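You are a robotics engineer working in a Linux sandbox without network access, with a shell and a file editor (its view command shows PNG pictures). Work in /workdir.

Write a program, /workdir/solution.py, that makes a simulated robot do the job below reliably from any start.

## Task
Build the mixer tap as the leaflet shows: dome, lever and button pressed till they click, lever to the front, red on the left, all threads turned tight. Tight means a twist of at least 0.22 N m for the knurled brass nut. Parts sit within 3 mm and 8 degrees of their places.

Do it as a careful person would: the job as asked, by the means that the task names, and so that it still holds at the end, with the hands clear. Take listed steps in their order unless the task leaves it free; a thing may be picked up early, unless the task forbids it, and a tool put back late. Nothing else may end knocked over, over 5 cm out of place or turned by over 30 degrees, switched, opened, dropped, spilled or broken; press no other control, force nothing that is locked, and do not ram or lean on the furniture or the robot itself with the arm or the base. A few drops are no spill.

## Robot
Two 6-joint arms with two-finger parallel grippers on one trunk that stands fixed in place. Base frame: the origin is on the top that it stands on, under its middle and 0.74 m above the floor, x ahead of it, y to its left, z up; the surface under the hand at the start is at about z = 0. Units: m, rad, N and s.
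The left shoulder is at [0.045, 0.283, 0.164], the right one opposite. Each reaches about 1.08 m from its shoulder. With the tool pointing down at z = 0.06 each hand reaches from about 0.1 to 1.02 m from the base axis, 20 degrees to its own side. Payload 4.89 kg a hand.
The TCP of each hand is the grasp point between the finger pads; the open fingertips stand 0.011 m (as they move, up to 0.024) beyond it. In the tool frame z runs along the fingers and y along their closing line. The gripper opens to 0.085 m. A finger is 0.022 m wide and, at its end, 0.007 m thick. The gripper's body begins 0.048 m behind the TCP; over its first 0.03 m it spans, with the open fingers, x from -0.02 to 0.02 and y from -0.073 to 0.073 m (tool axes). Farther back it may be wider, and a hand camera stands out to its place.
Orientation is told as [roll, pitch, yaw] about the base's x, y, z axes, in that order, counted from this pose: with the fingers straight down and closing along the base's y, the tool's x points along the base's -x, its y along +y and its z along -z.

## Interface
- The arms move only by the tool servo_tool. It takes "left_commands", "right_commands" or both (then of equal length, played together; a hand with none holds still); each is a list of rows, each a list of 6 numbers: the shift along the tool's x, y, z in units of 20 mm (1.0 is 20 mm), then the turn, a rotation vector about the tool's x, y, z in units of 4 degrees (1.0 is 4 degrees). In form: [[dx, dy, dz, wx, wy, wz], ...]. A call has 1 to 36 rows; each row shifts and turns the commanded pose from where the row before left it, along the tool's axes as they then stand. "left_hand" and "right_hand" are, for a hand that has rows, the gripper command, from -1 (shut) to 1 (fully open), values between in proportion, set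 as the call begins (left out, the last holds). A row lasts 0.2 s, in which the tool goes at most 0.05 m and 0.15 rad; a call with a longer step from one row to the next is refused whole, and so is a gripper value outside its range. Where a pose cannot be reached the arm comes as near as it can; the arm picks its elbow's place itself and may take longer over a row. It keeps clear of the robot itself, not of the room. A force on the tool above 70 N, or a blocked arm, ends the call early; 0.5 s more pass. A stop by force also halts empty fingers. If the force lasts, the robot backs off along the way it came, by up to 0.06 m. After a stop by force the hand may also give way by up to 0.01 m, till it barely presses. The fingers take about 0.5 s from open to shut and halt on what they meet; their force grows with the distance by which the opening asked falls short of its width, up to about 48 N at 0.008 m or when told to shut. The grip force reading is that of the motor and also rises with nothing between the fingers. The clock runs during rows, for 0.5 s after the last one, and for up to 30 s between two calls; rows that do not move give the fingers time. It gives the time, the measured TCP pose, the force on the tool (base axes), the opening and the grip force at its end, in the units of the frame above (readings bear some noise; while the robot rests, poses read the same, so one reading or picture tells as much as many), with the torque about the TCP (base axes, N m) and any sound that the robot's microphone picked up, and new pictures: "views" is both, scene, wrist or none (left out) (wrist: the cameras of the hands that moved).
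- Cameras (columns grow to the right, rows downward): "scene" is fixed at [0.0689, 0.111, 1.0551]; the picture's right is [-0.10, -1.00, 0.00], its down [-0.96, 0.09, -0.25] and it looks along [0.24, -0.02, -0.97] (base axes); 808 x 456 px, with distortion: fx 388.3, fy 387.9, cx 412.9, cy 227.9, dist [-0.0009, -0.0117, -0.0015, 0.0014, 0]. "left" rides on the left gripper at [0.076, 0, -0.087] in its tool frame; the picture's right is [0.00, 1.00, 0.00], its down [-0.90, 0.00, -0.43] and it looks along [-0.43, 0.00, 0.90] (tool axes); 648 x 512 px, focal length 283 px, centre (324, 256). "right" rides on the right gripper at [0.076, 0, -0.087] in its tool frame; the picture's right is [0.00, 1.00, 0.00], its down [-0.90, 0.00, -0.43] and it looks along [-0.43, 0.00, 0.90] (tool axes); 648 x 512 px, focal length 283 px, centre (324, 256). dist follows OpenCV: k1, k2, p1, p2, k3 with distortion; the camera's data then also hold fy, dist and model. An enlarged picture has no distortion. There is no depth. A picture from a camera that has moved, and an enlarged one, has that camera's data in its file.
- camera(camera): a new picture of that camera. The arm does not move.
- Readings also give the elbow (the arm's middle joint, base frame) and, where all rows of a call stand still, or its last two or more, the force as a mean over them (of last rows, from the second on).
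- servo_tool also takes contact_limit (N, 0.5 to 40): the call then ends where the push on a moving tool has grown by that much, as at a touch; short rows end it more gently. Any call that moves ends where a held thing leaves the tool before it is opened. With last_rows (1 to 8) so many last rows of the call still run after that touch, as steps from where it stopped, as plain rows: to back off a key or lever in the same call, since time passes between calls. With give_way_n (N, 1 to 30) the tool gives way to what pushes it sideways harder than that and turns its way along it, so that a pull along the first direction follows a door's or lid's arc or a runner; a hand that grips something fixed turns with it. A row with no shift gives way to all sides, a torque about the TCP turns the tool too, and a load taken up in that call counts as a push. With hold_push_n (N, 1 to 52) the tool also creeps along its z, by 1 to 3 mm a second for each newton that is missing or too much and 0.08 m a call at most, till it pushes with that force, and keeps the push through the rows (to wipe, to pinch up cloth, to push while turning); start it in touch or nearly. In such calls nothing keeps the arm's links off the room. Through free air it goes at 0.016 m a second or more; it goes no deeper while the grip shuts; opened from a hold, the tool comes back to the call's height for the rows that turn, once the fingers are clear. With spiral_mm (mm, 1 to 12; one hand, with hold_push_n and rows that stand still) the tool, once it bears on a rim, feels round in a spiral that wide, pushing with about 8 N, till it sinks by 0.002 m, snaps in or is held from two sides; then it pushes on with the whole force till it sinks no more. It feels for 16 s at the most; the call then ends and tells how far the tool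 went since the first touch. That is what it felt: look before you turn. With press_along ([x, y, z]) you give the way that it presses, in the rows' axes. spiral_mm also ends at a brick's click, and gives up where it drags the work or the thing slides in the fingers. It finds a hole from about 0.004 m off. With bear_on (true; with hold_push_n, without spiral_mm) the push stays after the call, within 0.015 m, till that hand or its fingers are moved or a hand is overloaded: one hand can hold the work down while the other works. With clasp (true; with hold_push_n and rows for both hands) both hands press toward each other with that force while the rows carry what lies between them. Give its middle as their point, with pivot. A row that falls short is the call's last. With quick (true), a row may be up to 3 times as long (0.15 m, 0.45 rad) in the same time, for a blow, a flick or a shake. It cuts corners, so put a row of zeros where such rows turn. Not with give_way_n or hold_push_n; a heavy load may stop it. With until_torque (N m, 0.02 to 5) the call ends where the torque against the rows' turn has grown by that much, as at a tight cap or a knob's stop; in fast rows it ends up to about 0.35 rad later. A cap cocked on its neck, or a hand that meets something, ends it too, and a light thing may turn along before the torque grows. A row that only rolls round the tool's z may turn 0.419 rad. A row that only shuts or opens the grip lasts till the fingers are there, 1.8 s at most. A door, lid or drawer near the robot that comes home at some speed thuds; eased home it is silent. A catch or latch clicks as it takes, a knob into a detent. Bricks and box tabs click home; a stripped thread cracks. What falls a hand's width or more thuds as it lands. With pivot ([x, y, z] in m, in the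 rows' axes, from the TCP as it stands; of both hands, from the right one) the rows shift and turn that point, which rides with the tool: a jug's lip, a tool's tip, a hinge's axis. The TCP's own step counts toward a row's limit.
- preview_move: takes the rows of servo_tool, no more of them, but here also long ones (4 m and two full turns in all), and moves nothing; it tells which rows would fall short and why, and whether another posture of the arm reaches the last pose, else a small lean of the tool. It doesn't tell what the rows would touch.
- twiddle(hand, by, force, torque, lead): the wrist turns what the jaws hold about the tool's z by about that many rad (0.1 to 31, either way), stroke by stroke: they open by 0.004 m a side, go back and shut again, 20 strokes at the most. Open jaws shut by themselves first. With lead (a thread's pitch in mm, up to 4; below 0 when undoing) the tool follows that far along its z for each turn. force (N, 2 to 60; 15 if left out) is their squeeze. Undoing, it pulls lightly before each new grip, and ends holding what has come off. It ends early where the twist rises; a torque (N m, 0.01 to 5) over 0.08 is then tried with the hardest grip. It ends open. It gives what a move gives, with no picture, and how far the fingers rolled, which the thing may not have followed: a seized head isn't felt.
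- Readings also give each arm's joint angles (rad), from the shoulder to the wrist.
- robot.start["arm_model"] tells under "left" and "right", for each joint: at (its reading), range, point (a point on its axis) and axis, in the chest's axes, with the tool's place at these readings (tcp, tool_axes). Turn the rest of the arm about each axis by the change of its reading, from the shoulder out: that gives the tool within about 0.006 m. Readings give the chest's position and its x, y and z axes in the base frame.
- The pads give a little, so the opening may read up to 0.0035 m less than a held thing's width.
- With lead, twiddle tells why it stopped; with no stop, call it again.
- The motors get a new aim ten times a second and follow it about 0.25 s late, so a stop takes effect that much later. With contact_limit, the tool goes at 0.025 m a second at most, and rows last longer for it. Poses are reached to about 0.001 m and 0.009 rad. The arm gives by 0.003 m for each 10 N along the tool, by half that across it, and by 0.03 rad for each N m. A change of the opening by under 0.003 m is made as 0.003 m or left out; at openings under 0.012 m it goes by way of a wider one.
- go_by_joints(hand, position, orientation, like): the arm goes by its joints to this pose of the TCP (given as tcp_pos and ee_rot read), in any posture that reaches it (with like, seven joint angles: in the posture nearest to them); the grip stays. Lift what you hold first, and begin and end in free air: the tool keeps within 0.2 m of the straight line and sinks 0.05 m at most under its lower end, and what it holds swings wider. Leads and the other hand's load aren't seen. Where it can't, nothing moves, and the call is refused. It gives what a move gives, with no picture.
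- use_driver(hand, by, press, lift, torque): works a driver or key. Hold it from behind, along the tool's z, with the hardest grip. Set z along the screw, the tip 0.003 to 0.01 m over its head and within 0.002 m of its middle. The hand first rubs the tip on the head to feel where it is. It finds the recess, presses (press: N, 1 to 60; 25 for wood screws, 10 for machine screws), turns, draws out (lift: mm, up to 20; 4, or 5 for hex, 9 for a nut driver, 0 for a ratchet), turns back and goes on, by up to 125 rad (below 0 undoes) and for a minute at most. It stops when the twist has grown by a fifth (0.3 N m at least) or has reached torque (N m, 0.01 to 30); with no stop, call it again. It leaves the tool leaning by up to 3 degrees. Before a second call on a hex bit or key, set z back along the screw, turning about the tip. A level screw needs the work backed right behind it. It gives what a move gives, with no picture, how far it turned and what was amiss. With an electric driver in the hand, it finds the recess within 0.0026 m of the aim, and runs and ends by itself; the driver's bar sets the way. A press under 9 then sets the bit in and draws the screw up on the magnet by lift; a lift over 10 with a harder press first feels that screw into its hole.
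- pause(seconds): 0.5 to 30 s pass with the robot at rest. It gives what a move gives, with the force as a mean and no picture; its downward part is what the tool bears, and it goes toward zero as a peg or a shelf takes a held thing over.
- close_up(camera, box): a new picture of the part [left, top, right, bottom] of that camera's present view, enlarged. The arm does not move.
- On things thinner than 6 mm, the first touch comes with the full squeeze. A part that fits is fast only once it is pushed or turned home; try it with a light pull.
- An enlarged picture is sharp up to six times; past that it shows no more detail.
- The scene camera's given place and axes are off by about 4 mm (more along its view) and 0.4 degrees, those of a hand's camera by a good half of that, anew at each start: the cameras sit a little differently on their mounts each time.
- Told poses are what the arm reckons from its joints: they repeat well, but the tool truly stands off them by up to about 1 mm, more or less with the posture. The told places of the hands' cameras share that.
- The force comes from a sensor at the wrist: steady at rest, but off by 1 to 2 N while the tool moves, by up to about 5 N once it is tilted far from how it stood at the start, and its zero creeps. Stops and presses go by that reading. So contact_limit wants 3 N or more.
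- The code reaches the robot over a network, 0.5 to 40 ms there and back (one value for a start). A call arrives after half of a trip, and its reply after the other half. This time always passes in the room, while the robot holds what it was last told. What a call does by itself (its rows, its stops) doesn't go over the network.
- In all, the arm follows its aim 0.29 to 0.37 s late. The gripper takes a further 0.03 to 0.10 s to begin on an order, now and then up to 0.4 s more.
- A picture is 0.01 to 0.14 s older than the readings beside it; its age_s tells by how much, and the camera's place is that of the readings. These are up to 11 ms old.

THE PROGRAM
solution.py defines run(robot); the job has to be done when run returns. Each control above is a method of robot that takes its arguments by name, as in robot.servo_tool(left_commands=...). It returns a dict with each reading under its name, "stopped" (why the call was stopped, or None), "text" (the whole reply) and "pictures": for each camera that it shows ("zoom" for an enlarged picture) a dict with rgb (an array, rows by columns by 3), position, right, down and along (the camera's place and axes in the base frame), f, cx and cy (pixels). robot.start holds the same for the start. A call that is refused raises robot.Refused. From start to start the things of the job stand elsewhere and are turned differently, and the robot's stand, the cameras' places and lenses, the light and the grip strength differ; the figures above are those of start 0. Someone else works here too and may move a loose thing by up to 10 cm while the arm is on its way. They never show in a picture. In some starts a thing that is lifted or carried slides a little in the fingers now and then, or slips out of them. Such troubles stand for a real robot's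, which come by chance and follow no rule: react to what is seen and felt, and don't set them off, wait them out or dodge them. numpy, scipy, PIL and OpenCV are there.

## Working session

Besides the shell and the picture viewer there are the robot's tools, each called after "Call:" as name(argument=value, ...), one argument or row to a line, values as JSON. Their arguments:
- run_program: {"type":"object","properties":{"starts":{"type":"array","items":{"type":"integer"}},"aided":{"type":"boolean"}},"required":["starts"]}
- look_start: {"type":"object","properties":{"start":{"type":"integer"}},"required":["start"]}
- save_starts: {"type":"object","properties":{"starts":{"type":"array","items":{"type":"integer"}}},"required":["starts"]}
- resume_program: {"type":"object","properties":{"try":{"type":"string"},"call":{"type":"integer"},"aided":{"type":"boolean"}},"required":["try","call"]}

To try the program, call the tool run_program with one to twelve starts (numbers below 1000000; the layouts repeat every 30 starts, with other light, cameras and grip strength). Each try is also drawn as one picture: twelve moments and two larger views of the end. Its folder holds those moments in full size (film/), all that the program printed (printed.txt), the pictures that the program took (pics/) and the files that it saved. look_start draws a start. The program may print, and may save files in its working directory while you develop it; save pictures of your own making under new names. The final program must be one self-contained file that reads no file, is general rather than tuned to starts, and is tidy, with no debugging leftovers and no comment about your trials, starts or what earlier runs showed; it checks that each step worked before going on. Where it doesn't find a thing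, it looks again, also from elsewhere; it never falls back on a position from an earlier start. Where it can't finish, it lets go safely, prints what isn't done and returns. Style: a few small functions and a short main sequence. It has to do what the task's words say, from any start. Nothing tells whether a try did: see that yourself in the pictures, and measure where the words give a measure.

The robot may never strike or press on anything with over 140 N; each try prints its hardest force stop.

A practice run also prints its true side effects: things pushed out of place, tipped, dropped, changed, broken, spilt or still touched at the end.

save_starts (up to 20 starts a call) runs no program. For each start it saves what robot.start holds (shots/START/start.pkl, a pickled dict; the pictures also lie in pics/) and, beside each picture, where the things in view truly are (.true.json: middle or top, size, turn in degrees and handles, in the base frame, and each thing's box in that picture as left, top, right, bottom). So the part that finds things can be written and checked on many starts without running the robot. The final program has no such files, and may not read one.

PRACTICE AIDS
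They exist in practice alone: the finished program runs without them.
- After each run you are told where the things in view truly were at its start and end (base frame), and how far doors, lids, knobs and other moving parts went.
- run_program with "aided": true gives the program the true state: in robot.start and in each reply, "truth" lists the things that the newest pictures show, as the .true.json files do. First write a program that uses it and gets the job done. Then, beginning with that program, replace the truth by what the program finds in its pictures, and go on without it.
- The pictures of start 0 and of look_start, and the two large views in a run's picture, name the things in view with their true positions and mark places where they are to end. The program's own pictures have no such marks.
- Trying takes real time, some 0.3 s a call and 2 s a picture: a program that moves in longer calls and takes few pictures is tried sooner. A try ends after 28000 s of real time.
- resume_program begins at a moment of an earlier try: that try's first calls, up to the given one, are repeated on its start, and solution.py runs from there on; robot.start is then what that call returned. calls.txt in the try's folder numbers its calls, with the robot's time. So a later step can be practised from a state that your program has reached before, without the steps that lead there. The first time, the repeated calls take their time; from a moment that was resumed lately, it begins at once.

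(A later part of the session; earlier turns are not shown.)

```bash
cd /workdir; ls src dev; wc -l src/*.py; cat dev/mk.sh; cat dev/ed.py
```

```text
dev:
H.pkl
addon.py
ed.py
eng.py
fk.py
g1.py
g2.py
g3.py
geo_m.py
land.py
lib0.py
meas.py
meas2.py
meas3.py
meas4.py
mk.sh
mont.py
off.py
resume.py
rs.py
sim.py
src_v23
sum.sh
t1.py
x_drop.py
x_holders.py
x_setup.py

src:
a_geometry.py
b_kit.py
c_vision.py
d_arm.py
e_bench.py
f_plan.py
g_job.py
  170 src/a_geometry.py
   98 src/b_kit.py
  181 src/c_vision.py
  194 src/d_arm.py
  178 src/e_bench.py
  117 src/f_plan.py
  448 src/g_job.py
 1386 total
#!/bin/bash
# mk.sh [extra files...] : dev solution; mk.sh final : the plain one
cd /workdir
if [ "$1" = final ]; then cat src/*.py > solution.py; else cat src/*.py dev/addon.py "$@" > solution.py; fi
python -m py_compile solution.py && wc -l solution.py
def sub(path, old, new, count=1):
    path='/workdir/src/'+path if '/' not in path else path
    s=open(path).read(); assert s.count(old)>=1, (path, old); open(path,'w').write(s.replace(old,new,count))
def between(path, start, end, new):
    path='/workdir/src/'+path if '/' not in path else path
    s=open(path).read(); i=s.index(start); j=s.index(end,i+1) if end else len(s); open(path,'w').write(s[:i]+new+s[j:])
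```

```bash
cd /workdir; cat src/a_*.py src/b_*.py
```

```text
"""Builds the mixer tap of the leaflet.

Every part is a small 3-D model whose edges are fitted to the hand cameras' pictures: on the bench,
in the fingers and on the tap. One loop per part looks at its state and does the next thing: find it,
pick it up, pass it to the other hand if it lies the wrong way, put it on, press or screw it home.
"""
import contextlib
import copy
import functools
import itertools
from dataclasses import dataclass

import cv2
import numpy as np
from scipy.optimize import least_squares
from scipy.spatial import cKDTree
from scipy.spatial.transform import Rotation

MM, DEG = 0.001, np.pi / 180
X, Y, Z = np.eye(3)


class Trouble(Exception):
    """A step did not work out."""


# ---------------------------------------------------------------- poses (4 x 4 matrices)

def pose(position=(0, 0, 0), axes=np.eye(3)):
    T = np.eye(4)
    T[:3, :3], T[:3, 3] = axes, position
    return T


def turn(vector):
    return Rotation.from_rotvec(vector).as_matrix()


def turn_of(T):
    return Rotation.from_matrix(T[:3, :3]).as_rotvec()


def shift(x=0, y=0, z=0):
    """A shift given in mm."""
    return pose(np.array([x, y, z]) * MM)


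def spin(axis, degrees):
    return pose(axes=turn(axis * degrees * DEG))


def inv(T):
    return pose(-T[:3, 3] @ T[:3, :3], T[:3, :3].T)


def apply(T, points):
    return np.asarray(points) @ T[:3, :3].T + T[:3, 3]


def unit(v):
    return v / (np.linalg.norm(v, axis=-1, keepdims=True) + 1e-12)


def angle(a, b):
    return np.degrees(np.arccos(np.clip(unit(a) @ unit(b), -1, 1)))


def apart(A, B):
    return np.linalg.norm(A[:3, 3] - B[:3, 3])


def turned(A, B):
    """Whether two poses clearly differ in attitude."""
    return np.linalg.norm(turn_of(inv(A) @ B)) > 25 * DEG


DOWN = spin(Y, 180)


# ---------------------------------------------------------------- shapes (given in mm)

def lathe(*profile, n=40, arc=(0, 360), at=(0, 0)):
    """Rings of a turned body; the profile (radius, height) runs up the outside."""
    a = np.linspace(*arc, n + 1) * DEG
    return np.array([np.c_[at[0] + r * np.cos(a), at[1] + r * np.sin(a), np.full(n + 1, z)] for r, z in profile])


def capped(rings):
    ends = rings[[0, -1], :-1].mean(1, keepdims=True) + 0 * rings[0]
    return np.array([ends[0], *rings, ends[1]])


def bar(*sections):
    """Rings of a bar along x, through sections (x, y range, z range)."""
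    return capped(np.array([[(x, y[j], z[k]) for j, k in ((1, 0), (1, 1), (0, 1), (0, 0), (1, 0))]
                            for x, y, z in sections], float))


def block(x, y, z):
    return bar((x[0], y, z), (x[1], y, z))


def pipe(radius, *path):
    """Rings of a pipe along a path of (x, z) points."""
    path = np.array([(x, 0, z) for x, z in path], float)
    a = np.linspace(0, 360, 21)[:, None] * DEG
    return capped(np.array([p + radius * (np.cos(a) * Y + np.sin(a) * np.cross(t, Y))
                            for p, t in zip(path, unit(np.gradient(path, axis=0)))]))


def spaced(count):
    """For runs of count[i] samples: the run of each sample, and its number in that run."""
    run = np.repeat(np.arange(len(count)), count)
    return run, np.arange(len(run)) - (np.cumsum(count) - count)[run]


def surface_points(quads, step):
    """Points at most step apart all over the quads."""
    sides = np.linalg.norm(quads - np.roll(quads, -1, 1), axis=2)
    n = np.maximum(np.ceil(np.maximum(sides[:, :2], sides[:, 2:]) / step), 1).astype(int)
    i, k = spaced((n + 1).prod(1))
    u, v = (np.c_[k % (n[i, 0] + 1), k // (n[i, 0] + 1)] / n[i]).T[..., None]
    a, b, c, d = quads[i].transpose(1, 0, 2)
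    points = (1 - v) * (a + u * (b - a)) + v * (d + u * (c - d))
    return points[np.unique(np.round(points / (step / 4)), axis=0, return_index=True)[1]]


class Shape:
    """A rigid thing's surface, with samples of its edges, of its coloured faces and of all of it."""

    def __init__(self, *plain, step=3, **coloured):
        quads, edges = {}, []
        for colour, pieces in [(None, plain), *coloured.items()]:
            for g in (rings * MM for rings in pieces):
                q = np.stack([g[:-1, :-1], g[:-1, 1:], g[1:, 1:], g[1:, :-1]], 2)
                n = unit(np.cross(q[:, :, 2] - q[:, :, 0], q[:, :, 3] - q[:, :, 1]))
                round_edges = np.stack([q[:, :, 0], q[:, :, 1], n, np.roll(n, 1, 0)], 2)
                edges.append(round_edges[0 if np.allclose(g[0], g[-1]) else 1:].reshape(-1, 4, 3))
                edges.append(np.stack([q[:, :, 0], q[:, :, 3], n, np.roll(n, 1, 1)], 2).reshape(-1, 4, 3))
                quads.setdefault(colour, []).extend(q.reshape(-1, 4, 3))
        faces, edges = np.concatenate(list(quads.values())), np.concatenate(edges)
        self.triangles = np.concatenate([faces[:, [0, 1, 2]], faces[:, [0, 2, 3]]])
        self.cloud = surface_points(faces, min(step + 1, 8) * MM)
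        self.spots = {colour: np.mean(quads[colour], axis=1) for colour in coloured}
        span = edges[:, 1] - edges[:, 0]
        length = np.linalg.norm(span, axis=1)
        count = np.ceil(length / (step * MM) - 1e-6).astype(int)
        i, k = spaced(count)
        self.points, self.tangents = edges[i, 0] + ((k + 0.5) / count[i])[:, None] * span[i], unit(span[i])
        self.normals, self.lengths = edges[i, 2:], length[i] / count[i]
        self.sharp = (self.normals[:, 0] * self.normals[:, 1]).sum(1) < 0.85
        self.middle = self.points.mean(0)
        self.radius = np.linalg.norm(self.cloud - self.middle, axis=1).max()


def hidden(points, eye, things):
    """Which points lie behind any of the things, each a (shape, pose), as seen from eye."""
    if not len(points):
        return np.zeros(0, bool)
    rays = points - eye - 0.6 * MM * unit(points - eye)
    ahead, *sides = np.linalg.svd(rays.mean(0)[None])[2]
    ahead, sides = ahead * np.sign(rays.mean(0) @ ahead), np.r_[sides, -np.array(sides)]
    walls = (rays @ sides.T / (rays @ ahead)[:, None]).max(0)[:, None] * ahead - sides
    t = np.concatenate([apply(T, shape.triangles.reshape(-1, 3)) for shape, T in things]) - eye
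    t = t.reshape(-1, 3, 3)[(t @ walls.T > 0).reshape(-1, 3, 4).any(1).all(1)]
    normals = np.cross(np.roll(t, -1, 1), np.roll(t, -2, 1))
    volume = (normals[:, 0] * t[:, 0]).sum(1)
    front = volume < -1e-14
    weights = (normals[front] / volume[front, None, None]).astype(np.float32) @ rays.T.astype(np.float32)
    return ((weights.min(1) > 0) & (weights.sum(1) > 1)).any(0)


# ---------------------------------------------------------------- the kit (mm, degrees)
# A part's frame has its origin at the foot of its axis; built in, z is up and -x is the front.
# The board's frame lies on the table, under the tap's axis.

@dataclass
class Grip:
    """Where the fingers can close on a part: along y of a frame that may be turned by yaws about its z."""
    frame: np.ndarray
    width: float
    depth: float                # how far the fingertips go past the frame's origin
    yaws: tuple = tuple(range(0, 360, 15))


@dataclass(eq=False)
class Part:
    name: str
    shape: Shape
    home: tuple                 # its holder on the board
    entry: float                # height of its foot as it first meets the tap
    seat: float                 # ... and when it is home
    top: tuple                  # opening of the fingertips that press it home, and the height they press at
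    grips: list                 # the first is for building
    rests: tuple = ((0, 0), (180, 0), (90, 0))      # ways it can lie: turns about its x and its y
    keyed: bool = False         # goes on one way round only
    rolls: int = 1              # turns about its axis that look much alike
    clicks: bool = False
    mate: str = 'column'        # what it is aimed at


def peg(at, radius, top, *disc):
    """A holder's peg, on a disc (radius, height) if it has one."""
    foot = [(disc[0], 15), disc, (radius, disc[1])] if disc else [(radius, 15)]
    return lathe((0, 15), *foot, (radius, top), (0, top), n=24, at=at)


def glide_ring(name, home, seat):
    shape = Shape(lathe((22.2, 0), (26.5, 0), (27.1, 0.6), (27.1, 3.4), (26.5, 4), (22.2, 4), (21.15, 2.9),
                        (21.15, 1.1), (22.2, 0)))
    return Part(name, shape, home, entry=129, seat=seat, top=(46, 4), grips=[Grip(shift(z=2), 54, 5)], rests=((0, 0),))


BOARD = Shape(block((-195, 105), (-310, 310), (0, 15)), block((-70, 70), (-80, 80), (15, 53)), step=8)
COLUMN = Shape(lathe((0, 53), (21, 53), (21, 128), (20, 129), (18.7, 129), (17.85, 128), (17.85, 95), (0, 95)))
HOLDERS = Shape(peg((-130, 135), 20, 26, 24, 21), peg((-45, 255), 19.5, 32, 23, 27), peg((-135, 255), 19.5, 32, 23, 27),
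                peg((67, 165), 20, 45), peg((-73, 166), 7.5, 45), peg((-35, -150), 18.5, 23, 23, 19),
                peg((60, -150), 22.6, 23, 26.8, 19), peg((55, -255), 3.7, 29, 16.6, 21),
                block((-142, -118), (-257, -233), (15, 27)), block((-157, -103), (-162, -108), (15, 23)),
                lathe((18.4, 23.1), (18.4, 23.2), (18.3, 23.2), n=24, at=(-130, -135)),
                *(block(x, y, (15, 27)) for x in ((-80, -45), (45, 80)) for y in ((-90, -55), (55, 90))), step=4)
LEAFLET = Shape(bar((0, (-210, 210), (0, 3)), (130, (-210, 210), (258, 265))), step=10)
HALF_BUTTON = (0, 0), (4.8, 0), (4.8, 5.3), (9.04, 5.3), (9.04, 12.4), (7.83, 14), (0, 14)
HANDLE = shift(-40, 0, 20.1) @ spin(Y, 100.7)

PARTS = [
    Part('base ring',
         Shape(lathe((22.2, 0), (29, 0), (29, 7.4), (27, 10), (22.2, 10), (21.2, 9), (21.2, 1), (22.2, 0))),
         home=(-130, 135, 21), entry=129, seat=53, top=(46, 10), grips=[Grip(shift(z=4), 58, 6)]),
    glide_ring('lower glide ring', home=(-45, 255, 27), seat=63),
    Part('spout',
         Shape(lathe((22.5, 0), (26.3, 0), (27, 0.7), (27, 43.3), (26.3, 44), (22.5, 44), (21.2, 42.7), (21.2, 1.3),
                     (22.5, 0)),
               pipe(10, (-24, 22), (-40, 22), (-46, 23.3), (-132, 56.3), (-140, 57.5), (-146, 54.5), (-149, 48),
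                    (-149, 31))),
         home=(67, 165, 15), entry=129, seat=67, top=(46, 44), keyed=True,
         grips=[Grip(shift(z=38), 54, 5, (90, 270)), Grip(shift(-62, 0, 29.4) @ spin(Y, 111), 20, 9)],
         rests=((0, 0), (0, -12), (0, -23), (90, 0), (-90, 0), (180, -12))),
    glide_ring('upper glide ring', home=(-135, 255, 27), seat=111),
    Part('cartridge',
         Shape(lathe((12, 33), (12, 43), (11, 44), (0, 44)),
               lathe((6.36, 43), (6.36, 60.7), (4.7, 62), (0, 62), n=4, arc=(45, 405)),
               blue=[lathe((0, 0), (16.5, 0), (17.5, 1), (17.5, 34), (12, 34), (0, 34))],
               red=[block((-20.5, -17.4), (-2.4, 2.4), (27, 34))]),
         home=(-130, -135, 15), entry=129, seat=95, top=(0, 62), keyed=True, rolls=8, rests=((0, 0), (90, 0)),
         grips=[Grip(shift(z=54), 9, 8, (0, 90, 180, 270)), Grip(shift(z=14), 35, 13)]),
    Part('nut',
         Shape(lathe((21.7, 0), (24.25, 0), (24.95, 1), (24.95, 13.8), (24.25, 15), (12.8, 15), (12.8, 12), (20.7, 12),
                     (20.7, 1), (21.7, 0))),
         home=(-35, -150, 19), entry=129, seat=117.5, top=(34, 15), grips=[Grip(shift(z=7.5), 49.5, 6)]),
    Part('dome',
         Shape(lathe((26, 0), (28.5, 0), (28.5, 15.5), (27.2, 19), (25, 22), (20, 24.8), (13.4, 25.4), (13.4, 23.4),
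                     (22, 22), (26, 15), (26, 0))),
         home=(60, -150, 19), entry=132.5, seat=116.5, top=(28, 25), clicks=True, mate='nut',
         grips=[Grip(shift(z=8), 57, 6.5)]),
    Part('lever',
         Shape(lathe((0, 0), (20.45, 0), (21.85, 1.3), (21.85, 20.5), (21.25, 22.4), (19.15, 24), (5.1, 24), (5.1, 18),
                     (0, 18)),
               bar((-93, (-8, 8), (27.3, 33)), (-15, (-10.5, 10.5), (12, 19)))),
         home=(55, -255, 21), entry=157, seat=145, top=(0, 24), keyed=True, clicks=True, mate='cartridge',
         grips=[Grip(shift(z=12), 44, 7, (0, 180, 20, -20, 160, 200, 40, -40, 140, 220)),
                Grip(HANDLE, 19.5, 6, (0, 180)), Grip(HANDLE, 6.6, 9, (90, 270))],
         rests=((0, 0), (0, -18), (180, 8), (90, 0), (-90, 0))),
    Part('button',
         Shape(red=[lathe(*HALF_BUTTON, n=12, arc=(0, 180))], blue=[lathe(*HALF_BUTTON, n=12, arc=(180, 360))], step=1.5),
         home=(-130, -245, 22), entry=169, seat=164, top=(0, 14), keyed=True, rolls=8, clicks=True, mate='lever',
         grips=[Grip(shift(z=9), 18, 3.5), Grip(shift(z=2.5), 9.6, 2)]),
]
```

```bash
cd /workdir; cat src/c_*.py src/d_*.py
```

```text
# ---------------------------------------------------------------- seeing

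class View:
    """A picture, the pose of its camera (x right, y down, z ahead), the hand in front of it, and its edges."""

    def __init__(self, picture, camera, hand):
        self.camera, self.eye, self.hand = camera, camera[:3, 3], hand
        self.f, self.centre = picture['f'], np.array([picture['cx'], picture['cy']]) - 0.5
        self.rgb, self.fields = picture['rgb'], {}
        self.size = np.array(self.rgb.shape[1::-1])
        smooth = cv2.GaussianBlur(np.log(self.rgb.astype(np.float32) + 25), (0, 0), 0.9)
        self.gx, self.gy = (cv2.Sobel(smooth, cv2.CV_32F, *d) / 8 for d in ((1, 0), (0, 1)))
        xx, yy, xy = ((a * b).sum(2) for a, b in ((self.gx, self.gx), (self.gy, self.gy), (self.gx, self.gy)))
        slope, doubled = np.sqrt(xx + yy), np.arctan2(2 * xy, xx - yy)
        self.grain = 2 * np.median(slope[self.rgb.any(2)]) + 0.008
        across = [(1000 * slope * f(doubled / 2)).astype(np.int16) for f in (np.cos, np.sin)]
        ridge = cv2.Canny(*across, 500 * self.grain, 800 * self.grain, L2gradient=True) > 0
        self.lines = np.dstack([np.cos(doubled), np.sin(doubled)]) * (ridge * slope / (slope + self.grain))[..., None]
        r, g, b = cv2.split(cv2.GaussianBlur(self.rgb.astype(np.float32) + 8, (0, 0), 1.0))
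        self.colours = dict(blue=np.clip((b - np.maximum(r, 0.8 * g)) / b * 4 - 0.8, 0, 1),
                            red=np.clip((r - np.maximum(g, b)) / r * 5 - 1.4, 0, 1))

    def project(self, points):
        local = (points - self.eye) @ self.camera[:3, :3]
        return self.centre + self.f * local[..., :2] / np.maximum(local[..., 2:], MM)

    def shows(self, points):
        return (np.abs(self.project(points) - self.size / 2) < self.size / 2 - 4).all(-1)

    def across(self, points, tangents):
        """Pixels of edge points and the directions across the edges there."""
        at = self.project(points)
        return at, unit(self.project(points + 1e-4 * tangents) - at)[..., ::-1] * (1, -1)

    def without(self, things):
        """This view less the edges that known things account for; its mask known tells where those are."""
        view = copy.copy(self)
        view.known = np.zeros(self.rgb.shape[:2], np.uint8)
        for shape, T in things:
            outline = Outline(shape, T, self, things)
            ends = outline.points[:, None] + np.array([[-0.5], [0.5]]) * (outline.tangents.T * outline.lengths).T[:, None]
            cv2.polylines(view.known, np.round(self.project(apply(T, ends))).astype(np.int32), False, 1,
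                          round(np.clip(2 * MM * outline.scale, 4, 12)))
        view.lines, view.fields = self.lines * (1 - view.known[..., None]), {}
        return view

    def field(self, blur):
        """Edge directions (as doubled angles), spread over blur pixels."""
        blur = 1.5 ** max(0, round(np.log(blur) / np.log(1.5)))
        if blur not in self.fields:
            field = cv2.GaussianBlur(self.lines, (0, 0), blur) * np.float32(2.5 * blur)
            self.fields[blur] = field / np.maximum(1, np.linalg.norm(field, axis=2, keepdims=True))
        return self.fields[blur]

    def nearest_edges(self, at, normals, reach):
        """Offset along each normal to the likeliest edge, and the belief in it."""
        s = np.linspace(-reach, reach, 25)
        line = at[:, None] + s[:, None] * normals[:, None]
        gx, gy = sample(self.gx, line), sample(self.gy, line)
        u, v = normals.T[:, :, None, None]
        g, aslant = np.linalg.norm(gx * u + gy * v, axis=2), np.linalg.norm(gx * v - gy * u, axis=2)
        before, g, after = g[:, :-2], g[:, 1:-1], g[:, 2:]
        s = s[1:-1] + (s[1] - s[0]) * np.clip((after - before) / (4 * g - 2 * before - 2 * after + 1e-9), -1, 1)
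        belief = ((g > before) & (g >= after) & (g > 1.5 * aslant[:, 1:-1])) * g * g / (g * g + self.grain ** 2)
        belief = belief * np.exp(-2 * (s / reach) ** 2)
        pick = np.arange(len(at)), belief.argmax(1)
        return s[pick], belief[pick]


def sample(image, pixels):
    return cv2.remap(image, pixels.astype(np.float32), None, cv2.INTER_LINEAR)


def doubled_angle(normals):
    return np.stack([normals[..., 0] ** 2 - normals[..., 1] ** 2, 2 * normals[..., 0] * normals[..., 1]], -1)


class Outline:
    """The edges and colour spots of a shape that a view shows when the shape stands about at T."""

    def __init__(self, shape, T, view, others=()):
        def in_sight(points):
            keep = view.shows(points)
            keep[keep] = ~hidden(points[keep], view.eye, [(shape, T), *view.hand, *others])
            return keep

        eye = apply(inv(T), view.eye)
        facing = np.einsum('nij,nj->ni', shape.normals, eye - shape.points) > 0
        i = np.flatnonzero((facing[:, 0] != facing[:, 1]) | (shape.sharp & facing[:, 0]))
        i = i[in_sight(apply(T, shape.points[i]))]
        self.view, self.points, self.tangents = view, shape.points[i], shape.tangents[i]
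        self.lengths = shape.lengths[i] * np.linalg.norm(np.cross(unit(eye - self.points), self.tangents), axis=1)
        spots = {colour: p[in_sight(apply(T, p))] for colour, p in shape.spots.items()}
        self.spots = {colour: p[::1 + len(p) // 16] for colour, p in spots.items() if len(p)}
        self.scale = view.f / np.linalg.norm(shape.middle - eye)

    def evenly(self, count):
        i = np.searchsorted(np.cumsum(self.lengths), np.linspace(0, self.lengths.sum(), count, endpoint=False))
        return self.points[i], self.tangents[i]

    def colour_scores(self, poses):
        score = np.zeros(len(poses))
        for colour, spots in self.spots.items():
            at = self.view.project(spots @ poses[:, :3, :3].transpose(0, 2, 1) + poses[:, None, :3, 3])
            score += 0.2 * (sample(self.view.colours[colour], at).mean(1) - 0.5)
        return score

    def scores(self, poses, blur):
        """How well the picture bears out each of many poses, with a tolerance of blur metres."""
        points, tangents = (p @ poses[:, :3, :3].transpose(0, 2, 1) for p in self.evenly(120))
        at, normals = self.view.across(points + poses[:, None, :3, 3], tangents)
        field = sample(self.view.field(blur * self.scale), at)
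        return (field * doubled_angle(normals)).sum(2).mean(1) + self.colour_scores(poses)

    def equations(self, T, pivot, reach):
        """Linear equations for the nudge that brings the edges onto those of the picture."""
        view, points = self.view, apply(T, self.points)
        at, n = view.across(points, self.tangents @ T[:3, :3].T)
        offset, belief = view.nearest_edges(at, n, reach)
        depth = (points - view.eye) @ view.camera[:3, 2:3]
        g = np.c_[n * view.f, -(n * (at - view.centre)).sum(1)] @ view.camera[:3, :3].T / depth
        return np.c_[g, np.cross(self.points - pivot, g @ T[:3, :3])], offset, belief * self.lengths


def nudged(T, deltas, pivot):
    """T shifted by each of deltas[:, :3] and turned by deltas[:, 3:] about its own axes through pivot."""
    poses = np.tile(T, (len(deltas), 1, 1))
    poses[:, :3, :3] = T[:3, :3] @ turn(deltas[:, 3:])
    poses[:, :3, 3] = apply(T, pivot) + deltas[:, :3] - poses[:, :3, :3] @ pivot
    return poses


def polish(outlines, T, guess, pivot, spread, reaches):
    """Pulls T onto the pictures' edges; gives the pose and how well they bear it out."""
    for reach in reaches:
        J, offset, weight = map(np.concatenate, zip(*(o.equations(T, pivot, reach) for o in outlines)))
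        J, whole = J * spread, sum(o.lengths.sum() for o in outlines)
        so_far = np.r_[apply(T, pivot) - apply(guess, pivot), turn_of(inv(guess) @ T)] / spread
        pull = J.T * weight * 150 / whole
        T = nudged(T, spread * np.linalg.solve(pull @ J + np.eye(6), pull @ offset - so_far)[None], pivot)[0]
    return T, weight.sum() / whole + np.mean([o.colour_scores(T[None]) for o in outlines])


def fit(shape, guess, views, spread, others=(), effort=1):
    """The pose near guess that the views bear out best, and how well (about 0 to 1).

    spread: how far guess may be off along x, y and z (mm), in tilt and about the shape's axis (degrees)."""
    def outlines_at(T):
        return [o for o in (Outline(shape, T, view, others) for view in views) if len(o.points) > 12]

    spread = np.maximum(np.array(spread)[[0, 1, 2, 3, 3, 4]], 0.01) * np.repeat([MM, DEG], 3)
    blur = 0.1 * max(spread[:3].max(), spread[3:].max() * shape.points.std(0).max())
    random, kept, T = np.random.default_rng(effort), np.zeros((1, 6)), guess
    for width, count in zip(np.geomspace(1, 0.1, 2 + effort), itertools.chain([3000 * effort], itertools.repeat(1000))):
        outlines = outlines_at(T)
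        if not outlines:
            return guess, 0.0
        deltas = np.r_[kept, kept[np.arange(count) % len(kept)] + random.uniform(-width, width, (count, 6)) * spread]
        poses = nudged(guess, deltas, shape.middle)
        order = np.argsort(-sum(o.scores(poses, blur * width) for o in outlines))
        kept, T = deltas[order[:12]], poses[order[0]]
    T, _ = best(polish(outlines, poses[i], guess, shape.middle, spread, (6, 4, 3)) for i in order[:9:4])
    outlines = outlines_at(T)
    return polish(outlines, T, guess, shape.middle, spread, (4, 3, 3, 3)) if outlines else (guess, 0.0)


def best(results):
    return max(results, key=lambda result: result[1])


def fit_part(part, guess, views, spread, others=(), effort=1):
    """Like fit, but also tries the turns of the part that look much alike."""
    T, quality = fit(part.shape, guess, views, spread, others, effort)
    if part.rolls > 1:
        rolled = best(fit(part.shape, T @ spin(Z, 360 * k / part.rolls), views, (1, 1, 1, 2, 200 / part.rolls), others)
                      for k in range(part.rolls))
        if rolled[1] > quality + 0.03:
            return rolled
    return T, quality


# ---------------------------------------------------------------- hands and arms

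def tip(width):
    """How far the fingertips stand beyond the TCP at an opening (both mm)."""
    return np.interp(width, (18, 35, 54, 58, 85), (24.5, 23.5, 20.5, 19.7, 11))


def hand_boxes(width):
    """Boxes (x, y and z ranges in the tool frame, mm) round a hand: fingers, body, camera."""
    half, end = width / 2, tip(width)
    finger = [((-11, 11), (half, half + 7.5), (end - 38, end)),
              ((-11, 11), (half, half + 12), (end - 38, end - 18)),
              ((-18, 18), (half - 3, half + 24), (-44, end - 38)),
              ((-20, 20), (half + 24, min(half + 45, 74)), (-45, end - 55))]
    return np.array([*finger, *((x, (-y[1], -y[0]), z) for x, y, z in finger),
                     ((-20, 20), (-74, 74), (-90, -44)), ((-62, 40), (-45, 45), (-145, -78)),
                     ((40, 100), (-25, 25), (-120, -72))])


@functools.lru_cache(64)
def hand_corners(width):
    return np.concatenate([list(itertools.product(*box)) for box in hand_boxes(width)]) * MM


def hand_shape(width, boxes=slice(None)):
    return Shape(*(block(*box) for box in hand_boxes(width)[boxes]), step=5)


def hand_hits(points, tool, width, margin):
    """Whether any of the points comes within margin (mm) of the hand; the very tips may come closer."""
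    boxes = hand_boxes(width) + (-margin, margin)
    boxes[[0, 4], 2, 1] -= 0.7 * margin
    local = apply(inv(tool), points) / MM
    local = local[((local > boxes[:, :, 0].min(0)) & (local < boxes[:, :, 1].max(0))).all(1), None]
    return ((local > boxes[:, :, 0]) & (local < boxes[:, :, 1])).all(2).any()


def swing_and_yaw(tool):
    """A tool's attitude as a yaw about the vertical, then a swing away from straight down."""
    swing = unit(np.cross(tool[:3, 2], Z)) * angle(tool[:3, 2], -Z) * DEG
    return np.r_[swing, turn_of(pose(axes=turn(-swing)) @ tool @ DOWN)[2]]


def line(start, goal, step=45, eased=True, long_way=False):
    """Poses at most step (mm) apart from start to goal; the hand rolls the short or the long way round."""
    a, change = swing_and_yaw(start), swing_and_yaw(goal) - swing_and_yaw(start)
    change[3] = (change[3] + np.pi) % (2 * np.pi) - np.pi
    change[3] -= long_way * np.sign(change[3]) * 2 * np.pi
    rows = max(apart(start, goal) / (step * MM), (np.linalg.norm(change[:3]) + abs(change[3])) / 0.14)
    shares = np.linspace(0, 1, 2 + int(rows * (1.5 if eased else 1)))[1:]
    shares = shares * shares * (3 - 2 * shares) if eased else shares
    return [pose(start[:3, 3] + s * (goal - start)[:3, 3], turn((a + s * change)[:3]) @ turn((a + s * change)[3] * Z))
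            @ DOWN for s in shares]


def rows_along(poses):
    steps = (inv(a) @ b for a, b in zip(poses, poses[1:]))
    return [np.r_[T[:3, 3] / 0.02, turn_of(T) / (4 * DEG)].tolist() for T in steps]


def camera_of(picture):
    axes = np.array([picture[k] for k in ('right', 'down', 'along')]).T
    return pose(picture['position'], Rotation.from_matrix(axes).as_matrix())


class Arm:
    """One arm: its readings, its moves and its camera."""

    def __init__(self, robot, side):
        self.robot, self.side, self.sign = robot, side, 1 if side == 'left' else -1
        self.part = self.held = self.width = None       # what it holds, that part's pose in the hand, its width
        self.aim, self.clicked, self.tries = np.eye(4), False, 0
        self.note(robot.start)
        self.lens = robot.start['pictures'][side]
        self.mount = inv(self.tool) @ camera_of(self.lens)
        self.model = {k: np.array(v) for k, v in robot.start['arm_model'][side].items()}
        self.chest = pose(robot.start['chest position'], np.array(robot.start['chest axes']).T)
        self.base = apply(self.chest, self.model['point'][0])

    def note(self, reply):
        """Takes in the readings; aim follows the commanded pose, which is steadier than one reading."""
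        def read(name):
            return np.array(reply[f'{self.side}_{name}'])

        self.tool = pose(read('tcp_pos'), Rotation.from_euler('xyz', read('ee_rot')).as_matrix()) @ DOWN
        self.opening, self.joints, self.force = read('opening') / MM, read('joint angles'), read('wrist_force')
        self.clicked |= 'snap' in reply['text']
        off = inv(self.aim) @ self.tool
        share = 0.3 if apart(self.aim, self.tool) < MM and np.linalg.norm(turn_of(off)) < 0.01 else 1
        self.aim = self.aim @ pose(share * off[:3, 3], turn(share * turn_of(off)))
        return reply

    def follow(self, poses, width=None, **options):
        """Plays the poses; gives why the move was stopped, if it was."""
        if width is not None:
            options[self.side + '_hand'] = float(np.clip(width / 42.5 - 1, -1, 1))
        for i in range(0, len(poses), 36):
            options[self.side + '_commands'] = rows_along([self.aim, *poses[i:i + 36]])
            self.aim = poses[i:i + 36][-1]
            stopped = self.note(self.robot.servo_tool(**options))['stopped']
            if self.part and self.opening < self.width - 5:
                self.let_go()
                raise Trouble('it slipped out of the fingers')
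            if stopped:
                return stopped

    def go(self, poses, width=None):
        """A move through free air; backs off from whatever it meets."""
        way = [self.aim, *poses]
        stopped = self.follow(poses, width)
        if stopped:
            self.follow(line(self.aim, way[max(0, np.argmin([apart(self.tool, T) for T in way]) - 2)]))
        if stopped or apart(self.tool, poses[-1]) > 6 * MM:
            raise Trouble(f'the {self.side} arm did not get there ({stopped})')

    def withdraw(self, height):
        """Goes straight up by height (mm), out of any touch."""
        goal = shift(z=height) @ self.aim
        if self.follow(line(self.aim, goal, step=15)) or apart(self.tool, goal) > 3 * MM:
            self.go(line(self.aim, goal))

    def feel(self, goal, limit, step=4):
        """A slow straight move that ends at a touch of limit newtons; gives whether it did."""
        return bool(self.follow(line(self.aim, goal, step, eased=False), contact_limit=limit))

    def push(self, newtons, rows=6, **options):
        """Pushes straight down."""
        self.follow([self.aim] * rows, hold_push_n=newtons, press_along=(-Z @ self.tool[:3, :3]).tolist(), **options)

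    def grip(self, width):
        self.follow([self.aim], width)

    def let_go(self):
        self.part = None
        self.grip(self.width + 8)

    def ease_off(self, unloaded):
        """Backs off by as much as the arm gives, so that it won't lurch when the fingers open."""
        self.follow([shift(z=0.3 * max(0, self.force[2] - unloaded[2] - 2)) @ self.aim])

    def picture(self, points, border=8):
        """An enlarged picture of the points and border (mm) round them."""
        local = apply(inv(self.tool @ self.mount), points)
        f, depth = self.lens['f'], np.maximum(local[:, 2:], 0.02)
        pixels = (self.lens['cx'], self.lens['cy']) + f * local[:, :2] / depth
        border = f * border * MM / depth.mean()
        size = np.array(self.lens['rgb'].shape[1::-1])
        low = np.clip(pixels.min(0) - border, 0, size - 30)
        return self.zoom(*low, *np.clip(pixels.max(0) + border, low + 30, size))

    def zoom(self, *box):
        return self.robot.close_up(camera=self.side, box=[int(v) for v in box])['pictures']['zoom']

    def view(self, picture, tool=None):
        """A picture just taken, as a view in the frame where the hand stands at tool (else the base frame)."""
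        tool = self.tool if tool is None else tool
        return View(picture, tool @ self.mount, [(hand_shape(self.opening, slice(9)), tool)])

    def chain(self, joints):
        """The joints' places and axes, and the tool's pose, at these angles."""
        T, places, axes = self.chest, [], []
        for point, axis, R in zip(self.model['point'], self.model['axis'],
                                  turn(self.model['axis'] * (joints - self.model['at'])[:, None])):
            places.append(apply(T, point))
            axes.append(T[:3, :3] @ axis)
            T = T @ pose(point - R @ point, R)
        return np.array(places), np.array(axes), T @ pose(self.model['tcp'], self.model['tool_axes'].T)

    def track(self, poses, joints):
        """Follows the poses on the arm's model: the last angles and points along the links, or None."""
        links = []
        for goal in poses:
            for _ in range(8):
                places, axes, T = self.chain(joints)
                error = np.r_[goal[:3, 3] - T[:3, 3], turn_of(goal @ inv(T))]
                if np.abs(error).max() < 0.003:
                    break
                J = np.c_[np.cross(axes, T[:3, 3] - places), axes].T
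                joints = joints + J.T @ np.linalg.solve(J @ J.T + 1e-3 * np.eye(6), error)
            low, high = self.model['range'].T
            if np.abs(error).max() > 0.003 or ((joints < low + 0.06) | (joints > high - 0.06))[high > low].any():
                return None
            links.append(np.linspace(places[3:-1], places[4:], 6).reshape(-1, 3))
        return joints, np.concatenate(links)

    def can_follow(self, poses):
        """Asks the robot, which also knows its own body, whether the poses are in reach."""
        poses = [self.aim, *poses[::-1][::1 + len(poses) // 36][::-1]]
        try:
            return 'every row is in reach' in self.robot.preview_move(**{self.side + '_commands': rows_along(poses)})['text']
        except self.robot.Refused:
            return False
```

```bash
cd /workdir; cat src/e_*.py src/f_*.py
```

```text
# ---------------------------------------------------------------- the bench: where things are

SEEN = 0.42     # the least quality of a fit that counts as having seen a thing


def relief(*shapes):
    """The heights of the shapes' level faces, less their rims, on a grid of 1 mm with their origin in its middle."""
    heights = np.zeros((1000, 1000), np.float32)
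    for corners in sorted(np.concatenate([shape.triangles for shape in shapes]), key=lambda t: t[:, 2].min()):
        cv2.fillConvexPoly(heights, np.round(corners[:, :2] / MM + 500).astype(np.int32), corners[:, 2].min())
    return cv2.erode(heights, np.ones((3, 3)))


RELIEF = relief(BOARD, HOLDERS)


class Bench:
    """The poses of the board, the leaflet and the parts, as last seen."""

    def __init__(self, board, leaflet):
        self.board, self.leaflet, self.places, self.former = board, leaflet, {}, {}

    def forget(self, part):
        self.former[part] = self.places.pop(part)
        return self.former[part]

    def home(self, part):
        return self.board @ shift(*part.home)

    def things(self, but=None):
        return [(BOARD, self.board), (COLUMN, self.board), (HOLDERS, self.board), (LEAFLET, self.leaflet),
                *((part.shape, T) for part, T in self.places.items() if part is not but)]

    def above_floor(self, points):
        """How high each point is over the table, the board, a holder or the tap's plate."""
        local = apply(inv(self.board), points)
        x, y = np.clip(np.round(local[:, :2] / MM + 500).astype(int), 0, 999).T
        return local[:, 2] - RELIEF[y, x]

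    def gap_under(self, part, T):
        return np.percentile(self.above_floor(apply(T, part.shape.cloud)), 2)

    def laid_down(self, part, T, ray=Z):
        """T moved along the ray till the part rests on what is under it."""
        for _ in range(2):
            T = pose(-ray / ray[2] * self.gap_under(part, T)) @ T
        return T

    def yaw(self, part):
        """By how many degrees a part is turned away from the front."""
        return turn_of(inv(self.board) @ self.places[part])[2] / DEG

    def lift(self, part, T):
        """How far (mm) a part at T has to go straight up to be free of its holder or of the tap."""
        x, y, z = apply(inv(self.board), T[:3, 3]) / MM
        return max(35, part.entry + 20 - z) if np.hypot(x, y) < 15 else 35

    def on_tap(self, part, T):
        """Whether a part at T sits on the tap, be it home or not."""
        local = inv(self.board) @ T
        return (np.hypot(*local[:2, 3]) < 3 * MM and angle(local[:3, 2], Z) < 10
                and part.seat - 4 < local[2, 3] / MM < part.entry - 1)


def overhead(views):
    """The table as from straight above, 1 mm a pixel, pieced from views with the same eye."""
    eye, left, top, height = views[0].eye, -0.15, 0.7, 0.03
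    x, y = np.meshgrid(np.arange(left, 0.85, MM), np.arange(top, -top, -MM))
    ground, rgb = np.dstack([x, y, 0 * x + height]), np.zeros((*x.shape, 3), np.uint8)
    for view in views:
        shown = view.shows(ground)
        rgb[shown] = sample(view.rgb, view.project(ground))[shown]
    return View(dict(rgb=rgb, f=(eye[2] - height) / MM, cx=(eye[0] - left) / MM + 0.5, cy=(top - eye[1]) / MM + 0.5),
                pose(eye, np.diag([1, -1, -1])), views[0].hand)


def attitudes(part):
    """The ways that a part may lie, with its middle at the origin, turned in steps that move its ends a little."""
    for x, y in part.rests:
        round_from_above = x % 180 == 0 and part.shape.radius < 0.05
        steps = 1 if round_from_above else int(max(24, part.shape.radius / 0.0015))
        for k in range(steps):
            yield spin(Z, 360 * k / steps) @ spin(Y, y) @ spin(X, x) @ pose(-part.shape.middle)


def sightings(part, view, floor, low, high):
    """Slides the part's outlines over an overhead view, from corner low to corner high: the peaks' poses and scores."""
    cell, pad, layers = 0.003, 40, {}
    x, y = np.meshgrid(*(np.arange(a - pad * cell, b + pad * cell, cell) for a, b in zip(low, high)), indexing='ij')
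    images = dict(zip('cs', cv2.split(view.field(2.5))), **view.colours)

    def layer(name, point):
        i, j, level = np.round(point / (cell, cell, 0.005)).astype(int) + (pad, pad, 0)
        if (name, level) not in layers:
            layers[name, level] = sample(images[name], view.project(np.dstack([x, y, 0 * x + level * 0.005])))
        return layers[name, level][i:len(x) - 2 * pad + i, j:x.shape[1] - 2 * pad + j]

    for T in attitudes(part):
        T = pose((0, 0, floor - apply(T, part.shape.cloud)[:, 2].min())) @ T
        outline = Outline(part.shape, pose(view.eye * (1, 1, 0)) @ T, view)
        points, tangents = outline.evenly(60)
        score = 0
        for point, (c, s) in zip(apply(T, points), doubled_angle(unit((tangents @ T[:3, :3].T)[:, 1::-1])).tolist()):
            score += (c * layer('c', point) + s * layer('s', point)) / 60
        for colour, spots in outline.spots.items():
            score += 0.2 * sum(layer(colour, spot) for spot in apply(T, spots)) / len(spots)
        peaks = np.argwhere(score == cv2.dilate(score, np.ones((9, 9))))
        for i, j in peaks[np.argsort(-score[tuple(peaks.T)])[:12]]:
            yield pose((x[i + pad, j + pad], y[i + pad, j + pad], 0)) @ T, score[i, j]


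def merit(part, T, bench, views):
    """How much speaks for a part at T: edges that nothing else accounts for, and that it is not sunk or afloat."""
    others, support, shown, whole, colours = bench.things(but=part), 0, 0, 1e-6, 0
    for view in views:
        outline = Outline(part.shape, T, view, others)
        if len(outline.points):
            new = sample(view.known, view.project(apply(T, outline.points))[None])[0] == 0
            support += outline.equations(T, part.shape.middle, 3)[2][new].sum()
            shown += outline.lengths[new].sum()
            colours += outline.colour_scores(T[None])[0] / len(views)
        whole += Outline(part.shape, T, view).lengths.sum()
    gap = 0 if bench.on_tap(part, T) else bench.gap_under(part, T)
    return support / max(shown, 0.6 * whole) + colours - min(0.15, 15 * max(0, abs(gap) - 3 * MM))


def distinct(poses, count, differ):
    """The first so many poses that differ from all before them."""
    kept = []
    for T in poses:
        if all(differ(T, U) for U in kept):
            kept.append(T)
        if len(kept) == count:
            break
    return kept


def search(part, bench, tops, hunches=()):
    """Poses where overhead views may show the part, with their merits, the likeliest first; hunches are favoured."""
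    def middle(T):
        return apply(T, part.shape.middle)

    def in_the_open(T):
        behind = apply(inv(bench.leaflet), middle(T))
        return behind[0] < 0 or abs(behind[1]) > 0.21

    others, tap = bench.things(but=part), bench.board[:2, 3]
    tops = [top.without(others) for top in tops]
    areas = (0.008, (-0.05, tap[1] - 0.6), (0.74, tap[1] + 0.6)), (0.053, tap - 0.08, tap + 0.08)
    found = [(score, T, top.eye) for top in tops for area in areas for T, score in sightings(part, top, *area)]
    found = [bench.laid_down(part, T, middle(T) - eye)
             for _, T, eye in sorted(found, key=lambda sighting: -sighting[0])[:1500] if in_the_open(T)]
    leads = []
    for spot in distinct(found, 10, lambda T, U: np.linalg.norm(middle(T) - middle(U)) > 0.02):
        near = (T for T in found if np.linalg.norm(middle(T) - middle(spot)) < 0.02)
        fits = [fit(part.shape, T, tops, (7, 7, 7, 15, 12 * part.keyed), others)[0] for T in distinct(near, 3, turned)]
        leads.append(best((T, merit(part, T, bench, tops)) for T in fits))
    for hunch in hunches:
        T, _ = fit(part.shape, hunch, tops, (4, 4, 8, 12, 12 * part.keyed), others)
        leads.append((T, merit(part, T, bench, tops) + 0.1))
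    return sorted(leads, key=lambda lead: -lead[1])


def identify(part, lead, bench, views):
    """The pose near a lead that close views bear out best, whichever way the part lies, and its merit."""
    others, at = bench.things(but=part), pose(apply(lead, part.shape.middle))
    views = [view.without(others) for view in views]
    nudges = np.random.default_rng(0).uniform(-1, 1, (500, 6)) * np.repeat([7 * MM, 10 * DEG], 3)
    rough = []
    for T in (bench.laid_down(part, at @ attitude) for attitude in attitudes(part)):
        outlines = [o for o in (Outline(part.shape, T, view) for view in views) if len(o.points) > 12]
        rough.append((T, np.max(sum(o.scores(nudged(T, nudges, part.shape.middle), 1.5 * MM) for o in outlines))))
    guesses = distinct((T for T, _ in sorted(rough, key=lambda guess: -guess[1])), 6, turned)
    fits = [fit(part.shape, T, views, (9, 9, 9, 25, 15 * part.keyed), others, effort=3)[0] for T in (lead, *guesses)]
    fits = [fit_part(part, T, views, (2, 2, 2, 4, 4 * part.keyed), others)[0] for T in fits]
    return best((T, merit(part, T, bench, views)) for T in fits)


# ---------------------------------------------------------------- planning

STANDOFF = shift(z=-70)     # from a grasp back to where the hand looks before it
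WALL = 0.64                 # from the board's middle to the wall at the table's left end


@dataclass(eq=False)
class Grasp:
    tool: np.ndarray        # in the part's frame
    width: float
    opening: float
    for_building: bool
    cost: float


@functools.cache
def grasps(part):
    """For each way to close on the part, its variants: the deepest, most central and widest first."""
    ways = []
    for grip in part.grips:
        for yaw, lean in itertools.product(grip.yaws, range(-168, 181, 12)):
            for_building = grip is part.grips[0] and abs(lean) <= 36
            T = grip.frame @ spin(Z, yaw) @ spin(Y, lean) @ DOWN @ shift(z=grip.depth - tip(grip.width))
            side = np.sign(lean) * (1 if for_building else -1)
            variants = [Grasp(T @ shift(side * aside, 0, -less), grip.width, grip.width + slack, for_building,
                              4 * less + 1.5 * aside + 12 - slack + 0.5 * abs(lean) * for_building)
                        for less in np.arange(0, grip.depth - 0.5) for aside in (0, 4.5, 9) for slack in (12, 6)]
            ways.append(sorted(variants, key=lambda grasp: grasp.cost))
    return ways


@functools.cache
def fits_round(part, grasp):
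    """Whether the open and the shut hand touch the part with nothing but the pads."""
    cloud = part.shape.cloud
    return not (hand_hits(cloud, grasp.tool, grasp.opening, 1) or hand_hits(cloud, grasp.tool, grasp.width + 2, 0))


def second_grasps(part, held, width):
    """The grasps for building that leave room for a hand that holds the part so."""
    def leaves_room(grasp):
        return not any(hand_hits(hand, grasp.tool @ shift(z=-back), grasp.opening, 3) for back in (0, 25, 50))

    hand = apply(inv(held), hand_shape(width + 8).cloud)
    chosen = (next((grasp for grasp in variants[:12] if leaves_room(grasp) and fits_round(part, grasp)), None)
              for variants in grasps(part) if variants[0].for_building and variants[0].cost < 7)
    return [grasp for grasp in chosen if grasp]


class Space:
    """What an arm has to keep clear of: the bench's things, the wall and the other hand."""

    def __init__(self, bench, but=None, more=()):
        self.bench, self.wall, self.things = bench, bench.board[1, 3] + WALL, [*bench.things(but), *more]
        self.points = np.concatenate([apply(T, shape.cloud) for shape, T in self.things])
        self.tree = cKDTree(self.points)

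    def near(self, points, margin):
        return points[:, 2].min() < margin or self.tree.query(points, distance_upper_bound=margin)[0].min() < margin

    def blocks(self, tool, width, margin, load=None):
        """Whether the hand, or its load (points in the tool frame), comes within margin (mm) of anything."""
        corners = apply(tool, hand_corners(width))
        return (self.bench.above_floor(corners).min() < 0.3 * margin * MM or corners[:, 1].max() > self.wall - 0.02
                or hand_hits(self.points, tool, width, margin)
                or load is not None and self.near(apply(tool, load), margin * MM))

    def grasp_of(self, part, T, variants):
        """The first of the variants with room for the hand; its tips may just touch what the part lies on."""
        def has_room(grasp):
            steps = [(1.2, grasp.width), *((back, grasp.opening) for back in (1, 15, 30, 50, 70))]
            return not any(self.blocks(T @ grasp.tool @ shift(z=-back), width, 2) for back, width in steps)

        return next((grasp for grasp in variants if has_room(grasp) and fits_round(part, grasp)), None)

    def reach(self, arm, poses, joints):
        """The joint angles after the poses, if the arm's links stay clear."""
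        last, links = arm.track(poses, joints) or (None, None)
        outmost = max(self.wall - 0.085, arm.chain(joints)[0][:, 1].max() + 0.005)
        return None if last is None or self.near(links, 0.065) or links[:, 1].max() > outmost else last

    def route(self, arm, start, joints, goal, width, load=None):
        """Up, across and down, no higher than need be: the poses and the last joint angles, or None."""
        low, high = sorted((start[2, 3], goal[2, 3]))
        for height in np.arange(min(low + 0.04, high), high + 0.25, 0.025):
            a, b = (pose((*T[:2, 3], max(height, T[2, 3])), T[:3, :3]) for T in (start, goal))
            up, down = line(start, a), line(b, goal)
            for long_way in (False, True):
                across = line(a, b, long_way=long_way)
                last = self.reach(arm, up + across + down, joints)
                if last is None:
                    continue
                if any(self.blocks(T, width, 12, load) for T in across):
                    break
                return None if any(self.blocks(T, width, 2, load) for T in down) else (up + across + down, last)


def awkwardness(arm, tool):
    """How unwelcome a pose is to an arm; endless where its wrist would come too near its own base."""
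    wrist = apply(tool, (0, 0, -0.242)) - arm.base
    if np.hypot(*wrist[:2]) < 0.22:
        return np.inf
    roll = np.degrees(swing_and_yaw(tool)[3]) + 40 * arm.sign
    return angle(tool[:3, 2], -Z) + 0.1 * abs((roll + 180) % 360 - 180) + 150 * max(0, -arm.sign * tool[1, 3])


def seat_tools(arm, part, board, held):
    """The hand's poses with the held part home, the handiest first."""
    yaws = (0,) if part.keyed else range(0, 360, 30)
    tools = [board @ shift(z=part.seat) @ spin(Z, yaw) @ inv(held) for yaw in yaws]
    return sorted(tools, key=lambda tool: awkwardness(arm, tool) + 10 * np.linalg.norm(turn_of(tool @ inv(arm.aim))))


def load_of(part, held):
    return apply(held, part.shape.cloud[::3])
```

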